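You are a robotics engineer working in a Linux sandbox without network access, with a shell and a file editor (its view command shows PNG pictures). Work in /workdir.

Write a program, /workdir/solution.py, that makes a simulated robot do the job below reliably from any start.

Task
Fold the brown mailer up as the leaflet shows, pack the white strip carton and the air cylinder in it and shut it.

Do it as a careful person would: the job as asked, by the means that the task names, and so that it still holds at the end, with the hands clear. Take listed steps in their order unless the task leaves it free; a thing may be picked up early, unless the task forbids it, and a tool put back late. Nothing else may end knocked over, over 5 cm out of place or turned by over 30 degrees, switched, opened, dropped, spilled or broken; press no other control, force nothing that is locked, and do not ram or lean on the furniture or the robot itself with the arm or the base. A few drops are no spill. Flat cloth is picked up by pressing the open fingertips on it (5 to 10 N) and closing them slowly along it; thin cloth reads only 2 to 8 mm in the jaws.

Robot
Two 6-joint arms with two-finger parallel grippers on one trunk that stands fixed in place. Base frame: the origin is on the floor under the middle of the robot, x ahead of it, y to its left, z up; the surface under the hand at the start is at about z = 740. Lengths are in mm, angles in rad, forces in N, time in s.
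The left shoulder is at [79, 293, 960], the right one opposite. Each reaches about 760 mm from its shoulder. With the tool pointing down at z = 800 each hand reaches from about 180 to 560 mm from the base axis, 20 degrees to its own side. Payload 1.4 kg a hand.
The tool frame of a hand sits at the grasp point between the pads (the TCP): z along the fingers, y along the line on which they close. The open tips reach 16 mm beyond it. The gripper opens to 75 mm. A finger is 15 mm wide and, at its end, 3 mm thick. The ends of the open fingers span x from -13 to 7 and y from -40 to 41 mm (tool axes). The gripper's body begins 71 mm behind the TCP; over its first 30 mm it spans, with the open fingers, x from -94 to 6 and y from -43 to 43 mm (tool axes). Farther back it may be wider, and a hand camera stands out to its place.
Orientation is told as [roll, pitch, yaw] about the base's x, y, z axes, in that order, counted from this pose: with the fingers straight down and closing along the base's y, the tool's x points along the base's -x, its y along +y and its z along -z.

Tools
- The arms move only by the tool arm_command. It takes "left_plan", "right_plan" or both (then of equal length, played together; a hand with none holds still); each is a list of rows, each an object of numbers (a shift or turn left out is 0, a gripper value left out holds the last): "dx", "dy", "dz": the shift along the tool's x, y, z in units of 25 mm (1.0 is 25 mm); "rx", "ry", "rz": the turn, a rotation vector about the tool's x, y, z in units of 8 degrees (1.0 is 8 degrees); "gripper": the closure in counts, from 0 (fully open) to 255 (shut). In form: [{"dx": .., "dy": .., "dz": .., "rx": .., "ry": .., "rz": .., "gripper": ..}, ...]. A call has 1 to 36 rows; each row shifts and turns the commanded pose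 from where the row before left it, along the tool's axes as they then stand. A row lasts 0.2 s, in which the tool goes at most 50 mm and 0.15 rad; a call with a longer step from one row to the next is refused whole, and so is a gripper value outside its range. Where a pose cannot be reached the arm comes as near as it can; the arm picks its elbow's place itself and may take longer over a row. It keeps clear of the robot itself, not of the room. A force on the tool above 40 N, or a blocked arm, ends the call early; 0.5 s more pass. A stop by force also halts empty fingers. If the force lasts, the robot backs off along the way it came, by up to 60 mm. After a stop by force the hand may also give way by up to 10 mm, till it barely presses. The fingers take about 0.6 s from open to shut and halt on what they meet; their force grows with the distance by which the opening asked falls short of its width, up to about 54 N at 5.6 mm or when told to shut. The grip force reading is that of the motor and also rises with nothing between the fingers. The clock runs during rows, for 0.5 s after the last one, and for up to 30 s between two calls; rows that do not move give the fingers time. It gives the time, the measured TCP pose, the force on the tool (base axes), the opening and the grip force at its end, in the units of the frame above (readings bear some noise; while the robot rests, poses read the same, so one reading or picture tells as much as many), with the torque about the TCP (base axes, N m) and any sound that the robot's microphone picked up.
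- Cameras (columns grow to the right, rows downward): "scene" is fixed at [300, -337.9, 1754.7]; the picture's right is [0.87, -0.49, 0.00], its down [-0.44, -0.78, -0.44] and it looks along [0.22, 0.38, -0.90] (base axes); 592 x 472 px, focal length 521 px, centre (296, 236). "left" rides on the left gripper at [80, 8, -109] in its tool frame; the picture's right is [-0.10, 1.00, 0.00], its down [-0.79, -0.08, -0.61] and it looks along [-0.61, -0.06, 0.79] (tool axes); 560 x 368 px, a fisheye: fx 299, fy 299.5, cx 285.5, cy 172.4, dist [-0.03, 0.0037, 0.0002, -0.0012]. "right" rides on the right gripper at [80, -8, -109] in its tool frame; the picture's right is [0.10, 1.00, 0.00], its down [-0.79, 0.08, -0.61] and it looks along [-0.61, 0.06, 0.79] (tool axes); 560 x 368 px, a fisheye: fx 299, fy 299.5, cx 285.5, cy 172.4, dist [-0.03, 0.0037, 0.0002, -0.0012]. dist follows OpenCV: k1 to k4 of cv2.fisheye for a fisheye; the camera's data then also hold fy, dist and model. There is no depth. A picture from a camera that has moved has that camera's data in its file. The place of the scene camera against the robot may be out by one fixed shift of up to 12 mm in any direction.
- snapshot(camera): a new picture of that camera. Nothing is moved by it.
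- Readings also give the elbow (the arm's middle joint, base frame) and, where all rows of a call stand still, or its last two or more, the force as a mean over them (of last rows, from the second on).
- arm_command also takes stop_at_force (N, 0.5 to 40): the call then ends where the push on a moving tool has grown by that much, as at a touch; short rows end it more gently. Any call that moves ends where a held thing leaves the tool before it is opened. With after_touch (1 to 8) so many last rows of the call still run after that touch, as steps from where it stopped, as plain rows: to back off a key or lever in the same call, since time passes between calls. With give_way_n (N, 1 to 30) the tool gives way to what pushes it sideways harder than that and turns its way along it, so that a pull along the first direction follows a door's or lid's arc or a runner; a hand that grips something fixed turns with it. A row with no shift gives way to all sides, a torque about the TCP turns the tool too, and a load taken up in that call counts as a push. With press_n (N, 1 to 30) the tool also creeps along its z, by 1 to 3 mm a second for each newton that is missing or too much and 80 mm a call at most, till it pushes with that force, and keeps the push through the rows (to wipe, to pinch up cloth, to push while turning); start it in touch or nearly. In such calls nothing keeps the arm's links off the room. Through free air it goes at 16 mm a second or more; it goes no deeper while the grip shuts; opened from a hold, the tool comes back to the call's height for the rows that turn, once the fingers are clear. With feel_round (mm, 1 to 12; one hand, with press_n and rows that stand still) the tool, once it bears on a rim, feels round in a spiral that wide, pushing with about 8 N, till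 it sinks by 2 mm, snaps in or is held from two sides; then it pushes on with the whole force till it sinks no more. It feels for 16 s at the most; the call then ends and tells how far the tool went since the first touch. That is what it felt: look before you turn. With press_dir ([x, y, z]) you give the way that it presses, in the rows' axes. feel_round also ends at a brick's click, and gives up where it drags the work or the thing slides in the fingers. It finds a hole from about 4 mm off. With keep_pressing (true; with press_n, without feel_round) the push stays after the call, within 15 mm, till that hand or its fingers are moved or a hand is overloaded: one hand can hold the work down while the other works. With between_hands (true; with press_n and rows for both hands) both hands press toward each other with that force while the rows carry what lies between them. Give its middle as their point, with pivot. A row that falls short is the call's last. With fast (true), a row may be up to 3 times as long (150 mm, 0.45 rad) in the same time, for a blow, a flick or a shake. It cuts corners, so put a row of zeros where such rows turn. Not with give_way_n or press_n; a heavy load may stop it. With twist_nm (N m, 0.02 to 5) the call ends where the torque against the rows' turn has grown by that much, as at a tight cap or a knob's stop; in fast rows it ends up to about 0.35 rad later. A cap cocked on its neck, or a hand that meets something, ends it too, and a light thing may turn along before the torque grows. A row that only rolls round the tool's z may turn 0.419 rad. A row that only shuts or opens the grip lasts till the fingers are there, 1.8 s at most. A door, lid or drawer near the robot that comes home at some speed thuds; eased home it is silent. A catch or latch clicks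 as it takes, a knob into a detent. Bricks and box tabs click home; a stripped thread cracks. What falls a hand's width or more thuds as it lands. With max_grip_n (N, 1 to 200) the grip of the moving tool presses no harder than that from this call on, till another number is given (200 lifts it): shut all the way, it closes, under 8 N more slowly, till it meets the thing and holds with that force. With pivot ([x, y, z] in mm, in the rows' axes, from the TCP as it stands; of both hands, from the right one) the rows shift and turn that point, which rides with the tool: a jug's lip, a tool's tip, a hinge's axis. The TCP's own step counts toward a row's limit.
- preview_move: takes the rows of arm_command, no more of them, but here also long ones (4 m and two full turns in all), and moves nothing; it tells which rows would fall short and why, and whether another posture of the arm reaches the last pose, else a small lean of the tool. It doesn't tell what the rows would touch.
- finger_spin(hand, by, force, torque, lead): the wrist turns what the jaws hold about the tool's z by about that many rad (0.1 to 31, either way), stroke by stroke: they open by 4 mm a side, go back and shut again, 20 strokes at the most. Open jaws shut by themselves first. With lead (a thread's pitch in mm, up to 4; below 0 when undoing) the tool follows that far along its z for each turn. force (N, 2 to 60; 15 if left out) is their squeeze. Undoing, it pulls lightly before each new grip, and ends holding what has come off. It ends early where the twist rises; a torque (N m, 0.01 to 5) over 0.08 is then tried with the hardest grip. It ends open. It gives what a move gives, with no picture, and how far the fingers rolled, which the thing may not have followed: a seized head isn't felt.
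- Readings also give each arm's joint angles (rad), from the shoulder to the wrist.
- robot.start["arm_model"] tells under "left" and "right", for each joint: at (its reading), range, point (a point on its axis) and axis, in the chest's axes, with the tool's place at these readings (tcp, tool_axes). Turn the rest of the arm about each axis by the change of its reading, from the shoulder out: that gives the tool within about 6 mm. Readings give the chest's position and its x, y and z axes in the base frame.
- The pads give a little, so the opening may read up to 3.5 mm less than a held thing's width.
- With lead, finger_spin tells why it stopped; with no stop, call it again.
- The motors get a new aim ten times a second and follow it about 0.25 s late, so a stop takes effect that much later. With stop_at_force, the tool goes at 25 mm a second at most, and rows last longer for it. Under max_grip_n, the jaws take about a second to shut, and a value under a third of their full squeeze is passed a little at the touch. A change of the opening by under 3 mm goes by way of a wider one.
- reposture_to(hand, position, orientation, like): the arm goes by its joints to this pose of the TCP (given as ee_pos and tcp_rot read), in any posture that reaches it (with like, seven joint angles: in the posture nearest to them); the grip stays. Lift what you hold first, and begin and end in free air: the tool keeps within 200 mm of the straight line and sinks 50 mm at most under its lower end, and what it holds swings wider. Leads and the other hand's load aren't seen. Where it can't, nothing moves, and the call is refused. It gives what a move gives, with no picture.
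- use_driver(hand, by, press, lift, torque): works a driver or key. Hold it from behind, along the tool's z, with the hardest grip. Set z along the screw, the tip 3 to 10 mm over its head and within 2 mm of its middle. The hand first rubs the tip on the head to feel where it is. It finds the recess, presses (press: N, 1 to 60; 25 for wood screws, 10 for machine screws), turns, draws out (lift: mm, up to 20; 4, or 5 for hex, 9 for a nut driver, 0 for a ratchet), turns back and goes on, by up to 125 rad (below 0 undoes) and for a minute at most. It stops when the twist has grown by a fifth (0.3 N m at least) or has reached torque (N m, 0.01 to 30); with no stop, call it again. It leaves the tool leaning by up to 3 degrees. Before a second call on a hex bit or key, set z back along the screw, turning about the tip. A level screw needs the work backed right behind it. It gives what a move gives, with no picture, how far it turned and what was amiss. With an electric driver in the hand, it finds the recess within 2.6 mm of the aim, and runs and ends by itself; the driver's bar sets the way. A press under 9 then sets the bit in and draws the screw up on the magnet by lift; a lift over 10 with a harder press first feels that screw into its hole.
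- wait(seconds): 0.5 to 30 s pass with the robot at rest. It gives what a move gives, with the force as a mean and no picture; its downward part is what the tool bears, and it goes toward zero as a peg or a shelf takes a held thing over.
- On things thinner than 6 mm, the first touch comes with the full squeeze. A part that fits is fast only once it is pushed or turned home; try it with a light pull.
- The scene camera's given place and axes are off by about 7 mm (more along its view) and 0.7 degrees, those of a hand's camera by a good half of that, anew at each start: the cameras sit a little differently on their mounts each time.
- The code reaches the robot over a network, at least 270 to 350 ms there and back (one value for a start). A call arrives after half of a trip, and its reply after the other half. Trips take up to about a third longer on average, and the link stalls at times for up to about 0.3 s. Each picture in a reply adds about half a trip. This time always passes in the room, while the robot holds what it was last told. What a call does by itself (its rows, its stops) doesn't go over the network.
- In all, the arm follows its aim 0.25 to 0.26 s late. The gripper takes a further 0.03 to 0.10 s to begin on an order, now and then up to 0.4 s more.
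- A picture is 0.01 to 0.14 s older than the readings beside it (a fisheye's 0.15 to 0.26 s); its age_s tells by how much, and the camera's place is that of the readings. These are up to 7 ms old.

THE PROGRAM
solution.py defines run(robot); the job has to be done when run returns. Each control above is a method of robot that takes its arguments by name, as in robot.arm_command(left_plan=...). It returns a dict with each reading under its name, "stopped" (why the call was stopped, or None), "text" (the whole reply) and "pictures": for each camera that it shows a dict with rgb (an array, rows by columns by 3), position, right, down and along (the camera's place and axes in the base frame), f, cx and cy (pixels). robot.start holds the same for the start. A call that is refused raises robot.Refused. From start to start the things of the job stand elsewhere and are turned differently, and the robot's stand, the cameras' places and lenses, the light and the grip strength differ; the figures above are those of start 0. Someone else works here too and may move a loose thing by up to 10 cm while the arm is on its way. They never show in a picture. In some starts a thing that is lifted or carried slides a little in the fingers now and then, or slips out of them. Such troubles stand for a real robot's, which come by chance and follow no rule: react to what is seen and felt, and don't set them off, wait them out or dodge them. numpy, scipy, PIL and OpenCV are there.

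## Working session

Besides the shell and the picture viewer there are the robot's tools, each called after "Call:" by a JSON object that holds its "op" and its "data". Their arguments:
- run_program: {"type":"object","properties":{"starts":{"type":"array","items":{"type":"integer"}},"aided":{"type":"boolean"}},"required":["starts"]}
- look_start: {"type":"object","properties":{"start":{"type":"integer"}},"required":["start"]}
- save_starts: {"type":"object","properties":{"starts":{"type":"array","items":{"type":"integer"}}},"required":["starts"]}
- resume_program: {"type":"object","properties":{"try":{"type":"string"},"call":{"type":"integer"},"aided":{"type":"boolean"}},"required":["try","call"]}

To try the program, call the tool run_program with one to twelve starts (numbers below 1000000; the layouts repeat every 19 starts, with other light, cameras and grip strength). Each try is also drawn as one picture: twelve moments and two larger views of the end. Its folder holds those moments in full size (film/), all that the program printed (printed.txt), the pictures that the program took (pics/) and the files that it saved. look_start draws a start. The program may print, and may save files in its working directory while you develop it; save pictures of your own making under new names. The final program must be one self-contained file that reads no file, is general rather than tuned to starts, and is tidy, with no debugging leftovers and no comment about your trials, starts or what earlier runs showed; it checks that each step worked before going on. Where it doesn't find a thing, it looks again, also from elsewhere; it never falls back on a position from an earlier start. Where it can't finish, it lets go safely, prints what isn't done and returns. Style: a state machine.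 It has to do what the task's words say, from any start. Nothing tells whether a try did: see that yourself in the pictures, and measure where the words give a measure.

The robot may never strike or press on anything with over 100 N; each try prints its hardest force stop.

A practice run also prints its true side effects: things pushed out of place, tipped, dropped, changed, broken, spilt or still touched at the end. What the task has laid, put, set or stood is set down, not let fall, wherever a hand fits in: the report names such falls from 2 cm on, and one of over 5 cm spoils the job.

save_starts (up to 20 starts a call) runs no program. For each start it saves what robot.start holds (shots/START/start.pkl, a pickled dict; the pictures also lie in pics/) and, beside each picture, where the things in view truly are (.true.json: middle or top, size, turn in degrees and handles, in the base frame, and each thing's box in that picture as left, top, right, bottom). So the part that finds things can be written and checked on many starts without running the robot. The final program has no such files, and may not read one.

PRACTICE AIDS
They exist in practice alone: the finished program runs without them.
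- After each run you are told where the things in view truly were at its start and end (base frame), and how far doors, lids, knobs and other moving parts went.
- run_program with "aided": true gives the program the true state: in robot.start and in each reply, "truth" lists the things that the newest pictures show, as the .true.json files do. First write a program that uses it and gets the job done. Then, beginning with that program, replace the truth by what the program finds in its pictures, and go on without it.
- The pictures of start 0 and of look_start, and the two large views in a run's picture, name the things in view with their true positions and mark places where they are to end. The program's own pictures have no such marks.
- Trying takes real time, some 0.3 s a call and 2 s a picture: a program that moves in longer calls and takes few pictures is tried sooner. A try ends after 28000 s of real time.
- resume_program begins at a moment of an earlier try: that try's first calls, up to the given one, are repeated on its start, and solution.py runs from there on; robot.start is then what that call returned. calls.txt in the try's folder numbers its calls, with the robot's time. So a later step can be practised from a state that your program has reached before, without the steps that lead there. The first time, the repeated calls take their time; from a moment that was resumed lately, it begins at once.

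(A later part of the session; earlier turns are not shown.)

View /workdir/pics/m.png

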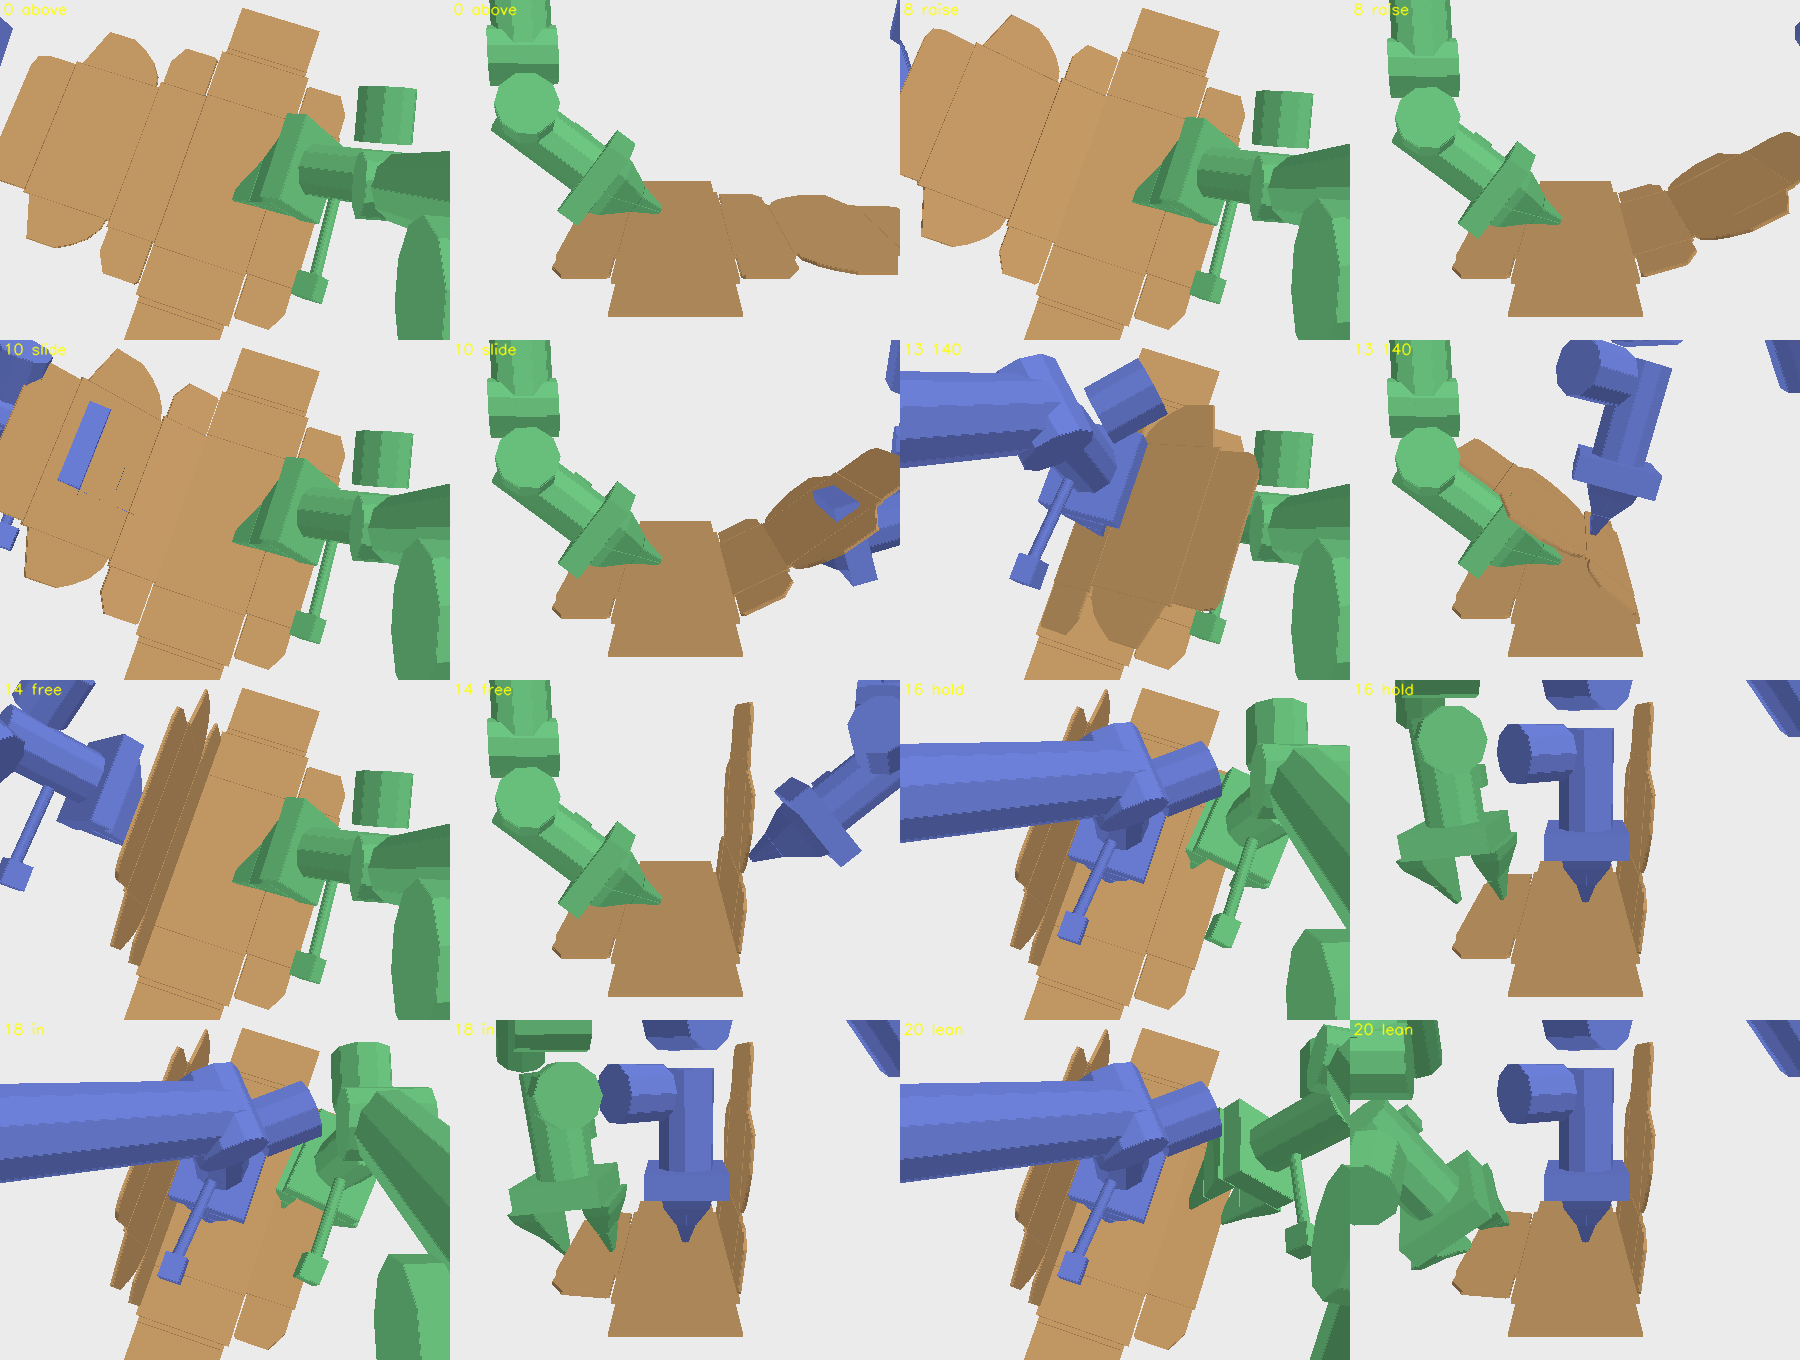

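```bash
cd /workdir; ls -lt | head -50; cat mk.sh; wc -l *.py
```

```text
total 17464
-rw-r--r--  1 agent agent      233 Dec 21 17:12 p1.py
-rw-r--r--  1 agent agent     3936 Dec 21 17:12 ph.py
-rw-r--r--  1 agent agent     6419 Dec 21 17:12 bot1.py
-rw-r--r--  1 agent agent     9560 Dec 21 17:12 plan.py
-rw-r--r--  1 agent agent     1212 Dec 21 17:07 t10.py
-rw-r--r--  1 agent agent     1872 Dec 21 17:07 box.py
drwxr-xr-x 20 agent agent     4096 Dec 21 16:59 runs
-rw-r--r--  1 agent agent    19317 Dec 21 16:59 solution.py
-rw-r--r--  1 agent agent     3486 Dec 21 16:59 e14.py
drwxr-xr-x  2 agent agent     4096 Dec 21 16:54 __pycache__
-rw-r--r--  1 agent agent     2642 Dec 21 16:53 e13.py
-rw-r--r--  1 agent agent     1792 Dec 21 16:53 tape.py
-rw-r--r--  1 agent agent     1688 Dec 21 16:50 e12.py
-rwxr-xr-x  1 agent agent      496 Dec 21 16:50 mk.sh
-rw-r--r--  1 agent agent     1782 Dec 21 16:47 e11.py
drwxr-xr-x  2 agent agent     4096 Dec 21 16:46 pics
drwxr-xr-x 21 agent agent     4096 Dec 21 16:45 shots
drwxr-xr-x  3 agent agent     4096 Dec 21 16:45 start0
-rw-r--r--  1 agent agent     1781 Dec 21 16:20 e10.py
-rw-r--r--  1 agent agent     2115 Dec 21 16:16 e9.py
-rw-r--r--  1 agent agent     1355 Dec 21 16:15 t9.py
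-rw-r--r--  1 agent agent     1276 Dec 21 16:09 e8.py
-rw-r--r--  1 agent agent     1456 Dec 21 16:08 dry.py
-rw-r--r--  1 agent agent     1502 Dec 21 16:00 e7.py
-rw-r--r--  1 agent agent     1113 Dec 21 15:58 t8.py
-rw-r--r--  1 agent agent     1590 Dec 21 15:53 e6.py
-rw-r--r--  1 agent agent     1253 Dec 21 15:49 e5.py
-rw-r--r--  1 agent agent      566 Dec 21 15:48 t7.py
-rw-r--r--  1 agent agent     2127 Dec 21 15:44 e4.py
-rw-r--r--  1 agent agent     2078 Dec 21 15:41 e3.py
-rw-r--r--  1 agent agent     1203 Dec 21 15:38 e2.py
-rw-r--r--  1 agent agent      466 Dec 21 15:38 cal12.py
-rw-r--r--  1 agent agent     1309 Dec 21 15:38 t6.py
-rw-r--r--  1 agent agent     3049 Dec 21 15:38 kin.py
-rw-r--r--  1 agent agent     1756 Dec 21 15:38 arm1.py
-rw-r--r--  1 agent agent     2580 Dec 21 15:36 t3b.py
-rw-r--r--  1 agent agent     1269 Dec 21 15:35 t5.py
-rw-r--r--  1 agent agent     3964 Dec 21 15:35 vis0.py
-rw-r--r--  1 agent agent      843 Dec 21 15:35 t4.py
-rw-r--r--  1 agent agent     2283 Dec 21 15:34 t3.py
-rw-r--r--  1 agent agent 17653031 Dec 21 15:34 cal3.pkl
-rw-r--r--  1 agent agent     1440 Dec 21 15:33 t2.py
-rw-r--r--  1 agent agent      970 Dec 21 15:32 prof.py
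-rw-r--r--  1 agent agent     1280 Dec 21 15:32 mont.py
-rw-r--r--  1 agent agent     1611 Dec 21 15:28 e1.py
-rw-r--r--  1 agent agent      662 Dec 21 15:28 t1.py
-rw-r--r--  1 agent agent     2410 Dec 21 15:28 mot0.py
-rw-r--r--  1 agent agent      979 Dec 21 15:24 rect.py
-rw-r--r--  1 agent agent      748 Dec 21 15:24 lib0.py
#!/bin/bash
# mk.sh experiment.py [run call]
(cat kin.py; tail -n +2 vis0.py; sed -n '/^def read_pose/,/^$/p' mot0.py; sed -n '/^def mailer_frame/,$p' mot0.py; cat arm1.py cal12.py bot1.py $1
cat <<EOT

def run(robot):
    import sys; sys.path.insert(0, '/workdir'); import tape
    t = tape.Tape(robot, ${2:-None}, ${3:-0})
    b = Bot(t)
    try:
        b.M = mailer_frame(t.start)
        job(b)
    finally:
        t.save(); b.save()
EOT
) > solution.py; python3 -c "import solution"; date
    31 arm1.py
   116 bot1.py
    32 box.py
     2 cal12.py
    28 dry.py
    29 e1.py
    31 e10.py
    28 e11.py
    27 e12.py
    42 e13.py
    56 e14.py
    27 e2.py
    38 e3.py
    37 e4.py
    22 e5.py
    27 e6.py
    29 e7.py
    27 e8.py
    40 e9.py
    18 geo.py
   108 kin.py
    16 lib0.py
    22 mont.py
    55 mot0.py
     7 p1.py
    59 ph.py
   138 plan.py
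    19 prof.py
    21 rect.py
   401 solution.py
    14 t1.py
    25 t10.py
    28 t2.py
    39 t3.py
    39 t3b.py
    18 t4.py
    25 t5.py
    25 t6.py
    12 t7.py
    18 t8.py
    27 t9.py
    37 tape.py
    78 vis0.py
  1918 total
```

```bash
cd /workdir; cat kin.py mot0.py arm1.py bot1.py
```

```text
import math
import numpy as np
import cv2
from scipy.optimize import least_squares
from scipy import ndimage

DOWN = np.diag([-1.0, 1.0, -1.0])
JOINTS = [0, 1, 3, 4, 5, 6]


def unit(v):
    v = np.asarray(v, float)
    return v / np.linalg.norm(v)


def rot(v):
    return cv2.Rodrigues(np.asarray(v, float).reshape(3, 1))[0]


def rotvec(R):
    w = np.array([R[2, 1] - R[1, 2], R[0, 2] - R[2, 0], R[1, 0] - R[0, 1]]) / 2
    s, c = np.linalg.norm(w), (np.trace(R) - 1) / 2
    if s < 1e-6:
        return w if c > 0 else cv2.Rodrigues(np.ascontiguousarray(R))[0].ravel()
    return w * math.atan2(s, c) / s


def rx(deg):
    return rot([math.radians(deg), 0, 0])


def ry(deg):
    return rot([0, math.radians(deg), 0])


def rz(deg):
    return rot([0, 0, math.radians(deg)])


def pose(p=(0, 0, 0), R=None):
    T = np.eye(4)
    T[:3, 3] = p
    if R is not None:
        T[:3, :3] = R
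    return T


def inv(T):
    return pose(-T[:3, :3].T @ T[:3, 3], T[:3, :3].T)


def apply(T, P):
    return np.asarray(P, float) @ T[:3, :3].T + T[:3, 3]


def twist(v):
    return pose(v[:3], rot(v[3:6]))


def blend(A, B, s):
    return pose(A[:3, 3] + s * (B[:3, 3] - A[:3, 3]), A[:3, :3] @ rot(s * rotvec(A[:3, :3].T @ B[:3, :3])))


def gap(A, B):
    return np.linalg.norm(A[:3, 3] - B[:3, 3]), np.linalg.norm(rotvec(A[:3, :3].T @ B[:3, :3]))


class Chain:
    """Kinematics of one arm, in the base frame."""

    def __init__(self, model, chest):
        self.q0 = np.array(model['at'])[JOINTS]
        self.lo, self.hi = np.array(model['range'])[JOINTS].T
        self.points = np.array(model['point'])[JOINTS] + chest
        self.axes = np.array([unit(model['axis'][j]) for j in JOINTS])
        u, _, vt = np.linalg.svd(np.array(model['tool_axes']).T)
        self.tool = pose(np.array(model['tcp']) + chest, u @ vt)

    def frames(self, q):
        R, t = np.eye(3), np.zeros(3)
        points, axes = [], []
        for p, a, d in zip(self.points, self.axes, q - self.q0):
            points.append(R @ p + t)
            axes.append(R @ a)
            S = rot(a * d)
            t = t + R @ (p - S @ p)
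            R = R @ S
        return pose(t, R) @ self.tool, np.array(points), np.array(axes)

    def fk(self, q):
        return self.frames(q)[0]

    def ik(self, T, q, lo=None, hi=None):
        """Joint angles nearest to the pose, and what is left over (mm, rad)."""
        q = np.array(q, float)
        for _ in range(40):
            F, points, axes = self.frames(q)
            e = np.r_[T[:3, 3] - F[:3, 3], 200 * rotvec(T[:3, :3] @ F[:3, :3].T)]
            if np.abs(e).max() < 0.02:
                break
            J = np.vstack([np.cross(axes, F[:3, 3] - points).T, 200 * axes.T])
            d = np.linalg.solve(J.T @ J + 30 * np.eye(6), J.T @ e)
            d *= min(1.0, 0.4 / np.abs(d).max())
            new = np.clip(q + d, self.lo if lo is None else lo, self.hi if hi is None else hi)
            if np.abs(new - q).max() < 1e-5:
                break
            q = new
        return q, gap(self.fk(q), T)

import pickle
def read_pose(r, h):
    a = r[h + '_tcp_rot']
    return pose(r[h + '_ee_pos'], rot([0, 0, a[2]]) @ rot([0, a[1], 0]) @ rot([a[0], 0, 0]) @ DOWN)

class Bot:
    def __init__(self, robot):
        self.robot = robot
        self.r = robot.start
        self.cmd = {h: read_pose(self.r, h) for h in ('left', 'right')}
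        self.log = []
        self.note('start', robot.start)
    def note(self, tag, r):
        self.log.append((tag, {k: v for k, v in r.items() if k != 'text'}, {h: T.copy() for h, T in self.cmd.items()}))
    def save(self):
        pickle.dump(self.log, open('log.pkl', 'wb'))
    def meas(self, h): return read_pose(self.r, h)
    def rows(self, h, path, step, turn):
        out = []; A = self.cmd[h]
        for B in path:
            d, a = gap(A, B)
            n = max(1, int(math.ceil(max(d / step, a / turn))))
            out += [blend(A, B, (k + 1) / n) for k in range(n)]
            A = B
        return out
    def go(self, step=40, turn=0.14, grip=None, hold=0, tag='', opts=None, **paths):
        P = {h: self.rows(h, p if isinstance(p, list) else [p], step, turn) for h, p in paths.items()}
        n = max(len(p) for p in P.values()) + hold
        for k0 in range(0, n, 36):
            plans = {}
            for h, p in P.items():
                rows = []
                for k in range(k0, min(n, k0 + 36)):
                    B = p[min(k, len(p) - 1)]
                    D = inv(self.cmd[h]) @ B
                    v = np.r_[D[:3, 3] / 25, rotvec(D[:3, :3]) / math.radians(8)]
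                    row = dict(zip(['dx', 'dy', 'dz', 'rx', 'ry', 'rz'], map(float, v)))
                    if grip is not None and h in grip: row['gripper'] = grip[h]
                    rows.append(row); self.cmd[h] = B
                plans[h + '_plan'] = rows
            self.r = self.robot.arm_command(**plans, **(opts or {}))
            self.note('go ' + tag, self.r)
            if self.r['stopped']:
                print('stopped', self.r['stopped'])
                for h in P: self.cmd[h] = self.meas(h)
                break
        return self.r
    def snap(self, cam, tag=''):
        s = self.robot.snapshot(camera=cam)
        self.note('snap ' + tag, {**self.r, **s})
        return s
def mailer_frame(r):
    m = [t for t in r['truth'] if t['name'] == 'brown mailer'][0]
    return pose([m['centre'][0], m['centre'][1], 740], rz(m['yaw'] + 90))

TIPS = np.array([[6, 39.3, 15.5], [6, -39.3, 15.5]])
ERR_MEAN = np.r_[np.zeros(18), np.radians([0, .07, .05, .4, 0, 0])]
ERR_SIGMA = np.r_[.02, .02, .02, .08, .04, .08, 3, 3, 7, .006, .006, .006, 20, 20, 10, .012, .012, .003, np.radians([.01, .04, .06, .15, .15, .1])]

class Model:
    """Where the hand truly is for given joint readings: offsets, sag, mount of arm and camera."""
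    def __init__(self, start, h):
        self.chain = Chain(start['arm_model'][h], np.array(start['chest position']))
        self.cam0 = inv(read_pose(start, h)) @ cam_pose(start['pictures'][h])
        self.err = ERR_MEAN.copy()
        self.root = pose(self.chain.points[0])
    def load(self, q):
        F, pts, ax = self.chain.frames(q)
        centres = np.vstack([(pts[1:5] + pts[2:6]) / 2, apply(F, [-35, 0, -85])])
        w = np.array([1.47, .98, .47, .4, .7])[:, None] * [0, 0, -9.81e-3]
        return np.array([np.cross(centres[max(j - 1, 0):] - pts[j], w[max(j - 1, 0):]).sum(0) @ ax[j] for j in range(6)])
    def mount(self, e):
        return self.root @ twist(e[12:18]) @ inv(self.root)
    def tool(self, q, e=None, g=None):
        e = self.err if e is None else e
        g = self.load(q) if g is None else g
        return self.mount(e) @ self.chain.fk(q + e[:6] + e[18:] * g)
    def cam(self, e=None):
        return self.cam0 @ twist((self.err if e is None else e)[6:12])
    def solve(self, T, q):
        """Joint readings for a true pose, and the miss (mm, rad), also against the joints' ends."""
        c, e = self.chain, self.err
        shift = e[:6] + e[18:] * self.load(q)
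        q2, miss = c.ik(inv(self.mount(e)) @ T, q + shift, c.lo + shift + .03, c.hi + shift - .03)
        return q2 - e[:6] - e[18:] * self.load(q2 - shift), miss

import pickle
HANDS = ('left', 'right')
TIP = np.array([0, 0, 16.0])
STIFF = np.array([80, 80, 80, 10, 10, 10.0])
FLEX = np.array([.001, .001, .001, .009, .009, .009])
def aim(heading, tilt=0, roll=0):
    return rz(heading) @ ry(-tilt) @ rx(roll) @ DOWN
def about(point, axis, deg):
    p = np.asarray(point, float)
    return pose(p) @ pose(R=rot(np.radians(deg) * unit(axis))) @ pose(-p)
def cnt(w): return int(round(255 * (1 - w / 75)))
class Way:
    """A tool pose given by where its point `at` is, with the force that this point exerts and the opening."""
    def __init__(self, P, R, at=TIP, push=(0, 0, 0), width=None):
        self.P, self.R, self.at, self.push, self.width = np.array(P, float), R, np.array(at, float), np.array(push, float), width
    @property
    def T(self): return pose(self.P - self.R @ self.at, self.R)
    def moved(self, X):
        return Way(apply(X, self.P), X[:3, :3] @ self.R, self.at, X[:3, :3] @ self.push, self.width)
    def sided(self, hand):
        if hand == 'left': return self
        S = np.diag([1.0, -1, 1])
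        return Way(S @ self.P, S @ self.R @ S, S @ self.at, S @ self.push, self.width)
    def but(self, **k):
        return Way(**{**self.__dict__, **k})
    def toward(self, o, s):
        at = self.at + s * (o.at - self.at)
        P0 = apply(self.T, at); P1 = apply(o.T, at)
        return Way(P0 + s * (P1 - P0), self.R @ rot(s * rotvec(self.R.T @ o.R)), at, self.push + s * (o.push - self.push), o.width)
SHORT = {'front wall':'F','back wall':'B','left front ear':'LFe','right front ear':'RFe','left back ear':'LBe','right back ear':'RBe','left outer wall':'Lo','left wall top':'Lt','left inner wall':'Li','right outer wall':'Ro','right wall top':'Rt','right inner wall':'Ri','lid':'lid','left lid wing':'Lw','right lid wing':'Rw'}
def angles(r):
    o=[]
    for t in r.get('truth', []):
        n=t['name'][13:]
        if 'now' in t and t['name'].startswith('brown') and abs(t['now'])>=.5: o.append(f"{SHORT.get(n,n)}={t['now']:.{int(abs(t['now'])<10)}f}")
        if t['name']=='brown mailer': o.insert(0,f"M({t['centre'][0]:.0f},{t['centre'][1]:.0f},{t['centre'][2]-741:.0f},{t['yaw']+90:.0f},t{t['tilt']})")
    return ' '.join(o)
class Bot:
    def __init__(self, robot, start=None):
        self.robot = robot
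        self.r = robot.start
        self.m = {h: Model(start or robot.start, h) for h in HANDS}
        for h in HANDS: self.m[h].err = np.array(CAL[h])
        self.cmd, self.qc, self.way = {}, {}, {}
        for h in HANDS: self.sync(h)
        self.M = np.eye(4)
        self.log = []; self.strict = True
        self.note('start', robot.start)
    def sync(self, h):
        T = self.tool(h)
        self.cmd[h] = read_pose(self.r, h); self.qc[h] = self.q(h); self.way[h] = Way(apply(T, TIP), T[:3, :3])
    def note(self, tag, r):
        self.log.append((tag, {k: v for k, v in r.items() if k != 'text'}, {h: w.T.copy() for h, w in self.way.items()}))
    def save(self):
        pickle.dump(self.log, open('log.pkl', 'wb'))
    def q(self, h): return np.array(self.r[h + '_joint angles'])[JOINTS]
    def tool(self, h): return self.m[h].tool(self.q(h))
    def at(self, h, pt=TIP): return apply(inv(self.M) @ self.tool(h), pt)
    def here(self, h): return self.way[h].moved(inv(self.M))
    def command(self, h, w, q):
        m = self.m[h]
        q, miss = m.solve(w.T, q)
        F, pts, ax = m.chain.frames(q)
        tau = np.cross(ax, apply(F, w.at) - pts) @ w.push / 1000
        return q, m.chain.fk(q + tau * (1 / STIFF + FLEX)), miss
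    def rows(self, h, path, step, turn):
        out = []; A = self.way[h]; q = self.qc[h]; C = self.cmd[h]
        for B in path:
            B = B.moved(self.M)
            d, a = gap(A.T, B.T)
            d = np.linalg.norm(apply(A.T, B.at) - B.P)
            d2, a2 = gap(C, self.command(h, B, q)[1])
            n = max(1, int(math.ceil(max(d / step, a / turn, d2 / 42, a2 / .13, np.linalg.norm(A.push - B.push) / 4))))
            for k in range(n):
                w = A.toward(B, (k + 1) / n)
                q, C1, miss = self.command(h, w, q)
                if miss[0] > 2 and k == n - 1: print('MISS', h, np.round(miss, 2), q.round(2))
                d, a = gap(C, C1); m = int(max(d / 49, a / .148)) + 1
                out += [(w, q, blend(C, C1, (j + 1) / m)) for j in range(m)]; C = C1
            A = B
        return out
    def go(self, step=35, turn=0.12, hold=0, tag='', opts=None, **paths):
        P = {h: self.rows(h, p if isinstance(p, list) else [p], step, turn) for h, p in paths.items()}
        n = max(len(p) for p in P.values()) + hold
        for k0 in range(0, n, 36):
            plans = {}
            for h, p in P.items():
                rows = []
                for k in range(k0, min(n, k0 + 36)):
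                    self.way[h], self.qc[h], B = p[min(k, len(p) - 1)]
                    D = inv(self.cmd[h]) @ B
                    v = np.r_[D[:3, 3] / 25, rotvec(D[:3, :3]) / math.radians(8)]
                    row = dict(zip(['dx', 'dy', 'dz', 'rx', 'ry', 'rz'], map(float, v.round(5))))
                    if self.way[h].width is not None: row['gripper'] = cnt(self.way[h].width)
                    rows.append(row); self.cmd[h] = B
                plans[h + '_plan'] = rows
            self.r = self.robot.arm_command(**plans, **(opts or {}))
            self.note('go ' + tag, self.r)
            short = [k[:5] + v for k, v in self.r.items() if 'out of reach' in k]
            if self.r['stopped'] or short:
                print('STOPPED', self.r['stopped'], short)
                for h in P: self.sync(h)
                if short and self.strict: raise RuntimeError('short')
                break
        f = lambda v, d=1: '(' + ','.join('%.*f' % (d, a) for a in v) + ')'
        print('%d' % (len(self.log) - 1), tag, *[h[0] + f(self.here(h).P, 0) + f(self.at(h, self.way[h].at)) + 'F' + f(self.r[h + '_force'], 0) + 'w%.0f' % self.r[h + '_width'] for h in P], angles(self.r))
        return self.r
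    def snap(self, cam, tag=''):
        s = self.robot.snapshot(camera=cam)
        self.note('snap ' + tag, {**self.r, **s})
        print('  snap', sum(l[0].startswith('snap') for l in self.log) - 1, cam, tag, angles(s))
        return s
    def hint(self, *a, **k): pass
    def wait(self, s):
        self.r = self.robot.wait(seconds=s); self.note('wait', self.r); print(len(self.log) - 1, 'wait', angles(self.r))
```

```bash
cd /workdir; cat box.py ph.py plan.py p1.py
```

```text
# The mailer in its own frame: origin under the middle of the base, x toward the lid, y to the left.
CARD = 2.6
def mirrored(points):
    return [(x, -y) for x, y in reversed(points)]
def band(x0, x1, y):
    return [(x0, -y), (x1, -y), (x1, y), (x0, y)]
def make_panels():
    """name: (parent, a point of the crease, its axis, outline), all as the blank lies flat."""
    P = {'base': (None, (0, 0), (0, 0), band(-59, 59, 103.4)),
         'front': ('base', (-59, 0), (0, 1), band(-121.5, -59, 100)),
         'back': ('base', (59, 0), (0, -1), band(59, 122, 100)),
         'lid': ('back', (122, 0), (0, -1), band(122, 237, 92)),
         'flap': ('lid', (237, 0), (0, -1), [(237, -88), (275, -88), (288, -83), (293, -70), (293, 70), (288, 83), (275, 88), (237, 88)])}
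    ear = [(62, 100), (119, 100), (119, 132), (106, 155), (65, 155), (62, 152)]
    left = {'front ear': ('front', 100, [(-x, y) for x, y in reversed(ear)]),
            'back ear': ('back', 100, ear),
            'outer': ('base', 103.4, [(-59, 103.4), (59, 103.4), (59, 166.4), (-59, 166.4)]),
            'top': ('{} outer', 166.4, [(-54, 166.4), (54, 166.4), (54, 173.2), (-54, 173.2)]),
            'inner': ('{} top', 173.2, [(-54, 173.2), (54, 173.2), (54, 234.7), (-54, 234.7)]),
            'wing': ('lid', 92, [(126, 92), (229, 92), (211, 145), (174, 145), (156, 135), (140, 122), (129, 106)])}
    for side, s in (('left', 1), ('right', -1)):
        for name, (parent, y, outline) in left.items():
            P[f'{side} {name}'] = (parent.format(side), (0, s * y), (s, 0), outline if s > 0 else mirrored(outline))
    return P
PANELS = make_panels()
def panel_poses(angles):
    T = {'base': np.eye(4)}
    for name, (parent, point, axis, _) in PANELS.items():
        if parent:
            T[name] = T[parent] @ about((*point, CARD / 2), (*axis, 0), angles.get(name, 0))
    return T

OTHER = {'left': 'right', 'right': 'left'}
def lean(deg, heading=0, tilt=0):
    """The hand leant outward (toward +y) about the x axis."""
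    return rx(-deg) @ aim(heading, tilt)
def act(b, hand, F, ways, **k):
    return b.go(**{hand: [w.sided(hand).moved(F) for w in ways]}, **k)
def under(b, hand, F, x, y, width=0, z=11):
    """Gets a fingertip under the flat edge at y."""
    face = width / 2 if width else -3
    P = (6.5, face, 16); first = 7 if width else 14
    act(b, hand, F, [Way((x, y + 7, 0), lean(first, 6), P, (0, 0, -2))], step=5, tag='down')
    act(b, hand, F, [Way((x, y, 0), lean(first, 6), P, (0, -5, -1))], step=3, tag='in')
    act(b, hand, F, [Way((x, y, 5), lean(first, 6, -8), P, (0, -6, 0)), Way((x, y, z), lean(first, 6, -25), P, (0, -6, 0))], step=2, turn=.06, tag='lift')
    act(b, hand, F, [Way((x, y, z + 1), lean(first + 13, 4, -25), P, (0, -5, 0)), Way((x, y, z + 2), lean(first + 27, 0, -23), P, (0, -4, 0))], turn=.07, tag='lean')
    act(b, hand, F, [Way((x, y, z + 2), lean(first + 31, -15, -18), P, (0, -3, 0))], turn=.07, tag='yaw')
def arc(x, hinge, a, r, R, off=3, push=0, at=TIP, width=None):
    """The fingertip against the outside of a wall that stands at angle a."""
    u = np.array([0, math.cos(math.radians(a)), math.sin(math.radians(a))]); n = np.array([0, u[2], -u[1]])
    return Way(np.array([x, hinge, 1.3]) + r * u + off * n, R, at, -push * n, width)
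FA = pose(R=rz(-90))
def back_wall(b):
    x = -25
    hold = Way((-15, 20, 2.5), lean(52), (0, 3, 16), width=0)
    b.go(left=[Way((x, 300, 110), lean(14), width=0).moved(FA), Way((x, 304, 14), lean(14, 6), (6.5, -3, 16)).moved(FA)],
         right=[hold.but(P=(-15, 120, 110), R=lean(25)).sided('right').moved(FA), hold.but(P=(-15, 20, 16)).sided('right').moved(FA)], hold=1, tag='above')
    b.snap('scene')
    act(b, 'right', FA, [hold, hold.but(push=(0, 0, -22))], step=5, tag='hold')
    b.hint(back=1)
    under(b, 'left', FA, x, 293)
    b.snap('left')
    b.hint(back=6, lid=3, flap=1)
    act(b, 'left', FA, [Way((x, 283, 13), lean(55, -5, -6)), Way((x, 270, 24), lean(65))], step=5, turn=.08, tag='under')
    b.hint(back=17, lid=11, flap=3)
    act(b, 'left', FA, [Way((x, 255, 50), lean(75)), Way((x, 240, 72), lean(82))], step=10, tag='raise')
    b.hint(back=22, lid=13, flap=3)
    act(b, 'left', FA, [Way((x, 180, 52), lean(82))], step=12, tag='slide')
    b.hint(back=27, lid=10, flap=0)
    act(b, 'left', FA, [Way((x, 140, 33), lean(78)), arc(x, 59, 27, 54, lean(73))], step=12, tag='slide')
    b.snap('scene')
    b.hint(back=60, lid=3)
    act(b, 'left', FA, [arc(x, 59, a, 52, lean(l), push=f) for a, l, f in ((40, 72, 3), (50, 70, 3.5), (60, 66, 4))], step=8, tag='60')
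    b.hint(back=100)
    act(b, 'left', FA, [arc(x, 59, a, 52, lean(l), push=f) for a, l, f in ((75, 60, 5), (88, 52, 5.5), (100, 45, 6))], step=8, tag='100')
    b.hint(back=140)
    act(b, 'left', FA, [arc(x, 59, a, 52, lean(l), push=f) for a, l, f in ((115, 35, 7), (128, 25, 8), (140, 15, 12))], step=8, tag='140')
    b.snap('scene')
    b.wait(8)
    b.hint(back=84)
    act(b, 'left', FA, [arc(x, 59, a, 52, lean(l), push=f) for a, l, f in ((125, 25, 4), (105, 40, 2), (84, 50, 0))] + [Way((x, 90, 55), lean(50))], step=12, tag='free')
    b.snap('scene')
def front_wall(b):
    x = 10; W = 50
    hold = Way((-25, 12, 2.5), lean(0), width=0)
    b.go(left=[w.moved(FA) for w in (Way((-25, 170, 110), lean(25)), Way((-90, 170, 215), lean(10, 0, 20)), Way((-60, 120, 255), lean(10, 0, 35)), Way((-40, 12, 255), lean(20, 0, 35)), Way((-25, 12, 130), lean(0, 0, 10)), hold.but(P=(-25, 12, 16)))],
         right=[w.sided('right').moved(FA) for w in (Way((-15, 30, 25), lean(50)), Way((x, 120, 40), lean(25), width=W), Way((x, 132, 14), lean(7, 6), (6.5, W / 2, 16)))], tag='swap')
    act(b, 'left', FA, [hold, hold.but(push=(0, 0, -20))], step=5, tag='hold')
    b.hint(front=5)
    under(b, 'right', FA, x, 121.5, W, 9)
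"""Offline geometry: hand, arm, body and box shapes, clearances and drawings."""
from vis0 import *
from lib0 import truth, start
exec(open('/workdir/mot0.py').read().split('class Bot')[0]); exec(open('/workdir/arm1.py').read()); exec(open('/workdir/cal12.py').read()); exec(open('/workdir/bot1.py').read()); exec(open('/workdir/box.py').read())
from scipy.spatial import ConvexHull
np.set_printoptions(linewidth=200, suppress=True, precision=1)
def boxpts(x, y, z): return [(a, b, c) for a in x for b in y for c in z]
def cyl(a, b, r, n=10):
    a, b = np.array(a, float), np.array(b, float); d = unit(b - a); u = unit(np.cross(d, [.3, .5, .8])); v = np.cross(d, u)
    return [p + r * (math.cos(t) * u + math.sin(t) * v) for p in (a, b) for t in np.arange(n) * 2 * math.pi / n]
class Hull:
    def __init__(s, pts, name, step=6):
        s.name = name; s.V = np.array(pts, float); H = ConvexHull(s.V); s.eq = np.unique(H.equations.round(6), axis=0); s.tri = H.simplices; s.n = H.equations[:, :3]
        E = {tuple(sorted((t[i], t[(i + 1) % 3]))) for t in H.simplices for i in range(3)}
        s.S = np.vstack([np.linspace(s.V[a], s.V[b], 2 + int(np.linalg.norm(s.V[a] - s.V[b]) / step)) for a, b in E])
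        s.c = s.V.mean(0); s.r = np.linalg.norm(s.V - s.c, axis=1).max()
    def sd(s, P): return (P @ s.eq[:, :3].T + s.eq[:, 3]).max(1)
def dist(A, TA, B, TB, far=40):
    X = inv(TA) @ TB
    if np.linalg.norm(apply(X, B.c) - A.c) - A.r - B.r > far: return far
    return min(A.sd(apply(X, B.S)).min(), B.sd(apply(inv(X), A.S)).min(), far)
def sect(z, x0, t): return boxpts((x0, 6.5), (0, t), (z,))
F1 = sect(16, -8, 3) + sect(-4, -31, 7) + sect(-16, -46, 10.5)
F2 = sect(-16, -46, 10.5) + sect(-45, -84, 24) + sect(-56, -92, 26)
flip = lambda P: [(x, -y, z) for x, y, z in P]
FING = {1: [Hull(F1, 'tip+', 3), Hull(F2, 'finger+')], -1: [Hull(flip(F1), 'tip-', 3), Hull(flip(F2), 'finger-')]}
def handparts(s):
    return [Hull(boxpts((-94, 6), (-44, 44), (-82, -56)), 'body'), Hull(cyl((-45, 0, -82), (-45, 0, -190), 30), 'motor', 10),
            Hull(cyl((-15, 0, -120), (75, 8 * s, -120), 6), 'stalk'), Hull(boxpts((70, 96), (8 * s - 11, 8 * s + 11), (-130, -104)), 'cam')]
HAND = {'left': handparts(1), 'right': handparts(-1)}
S12 = start(12)
MODEL = {h: Model(S12, h) for h in HANDS}
for h in HANDS: MODEL[h].err = np.zeros(24)
def link_poses(ch, q):
    R, t = np.eye(3), np.zeros(3); out = []
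    for p, a, d in zip(ch.points, ch.axes, q - ch.q0):
        S = rot(a * d); t = t + R @ (p - S @ p); R = R @ S; out.append(pose(t, R))
    return out
def armparts(ch):
    p, a = ch.points, ch.axes; up = a[5]; c = p[5] + up * ((p[4] - p[5]) @ up); out = unit(p[4] - c)
    return [(1, Hull(cyl(p[1], p[2], 36), 'upper', 20)), (2, Hull(cyl(p[2] + [0, 0, 55], p[3], 32), 'fore', 20)),
            (3, Hull(cyl(p[3] - 36 * a[3], p[3] + 36 * a[3], 32), 'wrist', 12)), (3, Hull(cyl(p[4], p[4] + 56 * out, 30), 'yawmotor', 12)), (2, Hull(cyl(p[2] - 50 * a[2], p[2] + 50 * a[2], 45), 'elbow', 20))]
ARM = {h: armparts(MODEL[h].chain) for h in HANDS}
BODY = [Hull(boxpts((-40, 158), (-400, 400), (838, 868)), 'bar', 15)]
def parts(h, q, w):
    ch = MODEL[h].chain; T = ch.fk(q); L = link_poses(ch, q)
    return [(f, T @ pose((0, s * w / 2, 0))) for s in (1, -1) for f in FING[s]] + [(p, T) for p in HAND[h]] + [(p, L[j]) for j, p in ARM[h]]
PH = {n: Hull([(x, y, z) for x, y in v[3] for z in (0, CARD)], n, 5) for n, v in PANELS.items()}
def boxparts(M, ang): return [(PH[n], M @ T) for n, T in panel_poses(ang).items()]
def nearest(A, B, skip=lambda a, b: False):
    return min([(round(float(dist(a, Ta, b, Tb)), 1), a.name, b.name) for a, Ta in A for b, Tb in B if not skip(a.name, b.name)], default=(99, '', ''))
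def lowest(A, skip=('tip+', 'tip-')): return min((round(float(apply(T, a.V)[:, 2].min() - 740), 1), a.name) for a, T in A if a.name not in skip)
def draw(items, eye, target, size=(640, 480), f=900, im=None, proj=None):
    if proj is None:
        eye = np.array(eye, float); z = unit(np.array(target) - eye); x = unit(np.cross(z, [0, 0, 1]) if abs(z[2]) < .999 else [0, -1, 0]); C = inv(pose(eye, np.array([x, np.cross(z, x), z]).T))
        pic = dict(f=f, cx=size[0] / 2, cy=size[1] / 2)
    else: C, pic = proj
    col = np.full((size[1], size[0], 3), 235, np.uint8); zb = np.full((size[1], size[0]), 1e9)
    for (H, T), c in items:
        V = apply(C @ T, H.V)
        if V[:, 2].min() < 20: continue
        uv = lens(pic, V)
        for t, n in zip(H.tri, H.n):
            n = (C @ T)[:3, :3] @ n
            if n @ V[t[0]] > 0: continue
            x0, y0 = np.maximum(uv[t].min(0).astype(int), 0); x1, y1 = np.minimum(uv[t].max(0).astype(int) + 2, size)
            if x1 <= x0 or y1 <= y0: continue
            m = np.zeros((y1 - y0, x1 - x0), np.uint8); cv2.fillConvexPoly(m, ((uv[t] - [x0, y0]) * 16).astype(np.int32), 1, 8, 4)
            ys, xs = np.nonzero(m); ys += y0; xs += x0
            if not len(ys): continue
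            d = np.clip((n @ V[t[0]]) / (n[0] * (xs - pic['cx']) / pic['f'] + n[1] * (ys - pic['cy']) / pic['f'] + n[2] - 1e-9), V[t, 2].min(), V[t, 2].max())
            k = d < zb[ys, xs]; zb[ys[k], xs[k]] = d[k]; col[ys[k], xs[k]] = np.array(c) * (.55 + .45 * abs(n @ unit([.4, -.5, -.8])))
    return col

class Fake:
    """Ideal robot for dry runs; keeps every row."""
    Refused = Exception
    def __init__(s, i=12):
        s.start = dict(start(i)); s.r = dict(s.start); s.r['stopped'] = None
        s.T = {h: read_pose(s.start, h) for h in HANDS}; s.q = {h: np.array(s.start[h + '_joint angles'])[JOINTS] for h in HANDS}
    def arm_command(s, **k):
        n = 0
        for h in HANDS:
            for row in k.get(h + '_plan', []):
                v = np.array([row.get(a, 0) for a in ('dx', 'dy', 'dz', 'rx', 'ry', 'rz')])
                if np.linalg.norm(v[:3]) > 2 or np.linalg.norm(v[3:]) * np.radians(8) > .15: print('ROW TOO LONG', h, v.round(2))
            n = max(n, len(k.get(h + '_plan', [])))
        s.r = dict(s.r); s.r['time_s'] += n * .2 + .9
        return s.r
    def wait(s, seconds): s.r['time_s'] += seconds + .4; return s.r
def checker(Base):
    class Check(Base):
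        def setup(s):
            for h in HANDS: s.m[h].err = np.zeros(24); s.sync(h)
            s.ang = {}; s.next = None; s.w = {h: 75. for h in HANDS}; s.frames = []; s.boxM = None; s.nextM = None; s.quiet = False
        def hint(s, M=None, **a): s.next = {**s.ang, **{k.replace('_', ' '): v for k, v in a.items()}}; s.nextM = M
        def snap(s, *a, **k): pass
        def wait(s, t): s.robot.wait(t)
        def at(s, h, pt=TIP): return apply(inv(s.M) @ s.way[h].T, pt)
        def go(s, step=35, turn=0.12, hold=0, tag='', opts=None, **paths):
            P = {h: s.rows(h, p if isinstance(p, list) else [p], step, turn) for h, p in paths.items()}
            n = max(len(p) for p in P.values()); a0 = s.ang; a1 = s.next or a0; s.next = None
            M0 = s.boxM if s.boxM is not None else s.M; M1 = s.nextM if s.nextM is not None else M0; s.nextM = None
            worst = {}; qs = {h: [s.qc[h]] for h in P}
            for k in range(n):
                for h, p in P.items():
                    s.way[h], s.qc[h], s.cmd[h] = p[min(k, len(p) - 1)]; qs[h].append(s.qc[h])
                    if s.way[h].width is not None: s.w[h] = s.way[h].width
                f = (k + 1) / n; ang = {x: a0.get(x, 0) + f * (a1[x] - a0.get(x, 0)) for x in a1}; M = blend(M0, M1, f)
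                if s.quiet or (k % 2 and k < n - 1): continue
                A = {h: parts(h, s.qc[h], s.w[h]) for h in HANDS}; B = boxparts(M, ang)
                res = {'hands': nearest(A['left'], A['right'])}
                for h in HANDS:
                    res[h[0] + '-bar'] = nearest([x for x in A[h] if x[0].name != 'upper'], [(BODY[0], np.eye(4))]); res[h[0] + '-tab'] = lowest(A[h])
                    res[h[0] + '-box'] = nearest([x for x in A[h] if not x[0].name.startswith('tip')], B)
                for key, v in res.items():
                    if key not in worst or v < worst[key]: worst[key] = v
            s.ang = a1; s.boxM = M1; s.robot.r['time_s'] += (n + hold) * .2 + .9
            s.frames.append((tag, dict(s.qc), dict(s.w), M1, a1))
            if s.quiet: return s.r
            lim = {'hands': 25, 'bar': 25, 'tab': 7, 'box': 6}
            out = ['%s=%.0f(%s)' % (k, v[0], '/'.join(v[1:])) for k, v in worst.items() if v[0] < lim[k.split('-')[-1]]]
            for h in P:
                c = s.m[h].chain; Q = np.array(qs[h]); m = np.minimum(Q - c.lo, c.hi - Q).min(0)
                if m.min() < .2: out.append('%s-q%d=%.2f' % (h[0], m.argmin() + 1, m.min()))
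                if np.abs(np.diff(Q, axis=0)).max() > .3: out.append('%s-jump=%.2f' % (h[0], np.abs(np.diff(Q, axis=0)).max()))
            print('%2d %5.1f %-10s' % (len(s.frames) - 1, s.robot.r['time_s'], tag), *out)
            return s.r
        def show(s, sel, views=((-500, 0, 500),), cols=4, size=(450, 340), f=620):
            from mont import montage
            ims = []; L = []
            for i in sel:
                tag, Q, W, M, ang = s.frames[i]
                items = [(x, (205, 160, 105)) for x in boxparts(M, ang)] + [(x, (110, 130, 220)) for x in parts('left', Q['left'], W['left'])] + [(x, (110, 200, 130)) for x in parts('right', Q['right'], W['right'])]
                for v in views:
                    c = M[:3, 3] + [0, 0, 70]; ims.append(draw(items, c + v, c, size, f)); L.append('%d %s' % (i, tag))
            montage(ims, cols, w=size[0], h=size[1], labels=L)
    return Check
import sys
from plan import *
exec(open('ph.py').read())
b=checker(Bot)(Fake()); b.setup()
b.M=pose((335,-60,740),rz(float(sys.argv[1])))
back_wall(b); front_wall(b)
b.show([0,8,10,13,14,16,18,20],views=((-150,-50,700),(700,0,150)))
```

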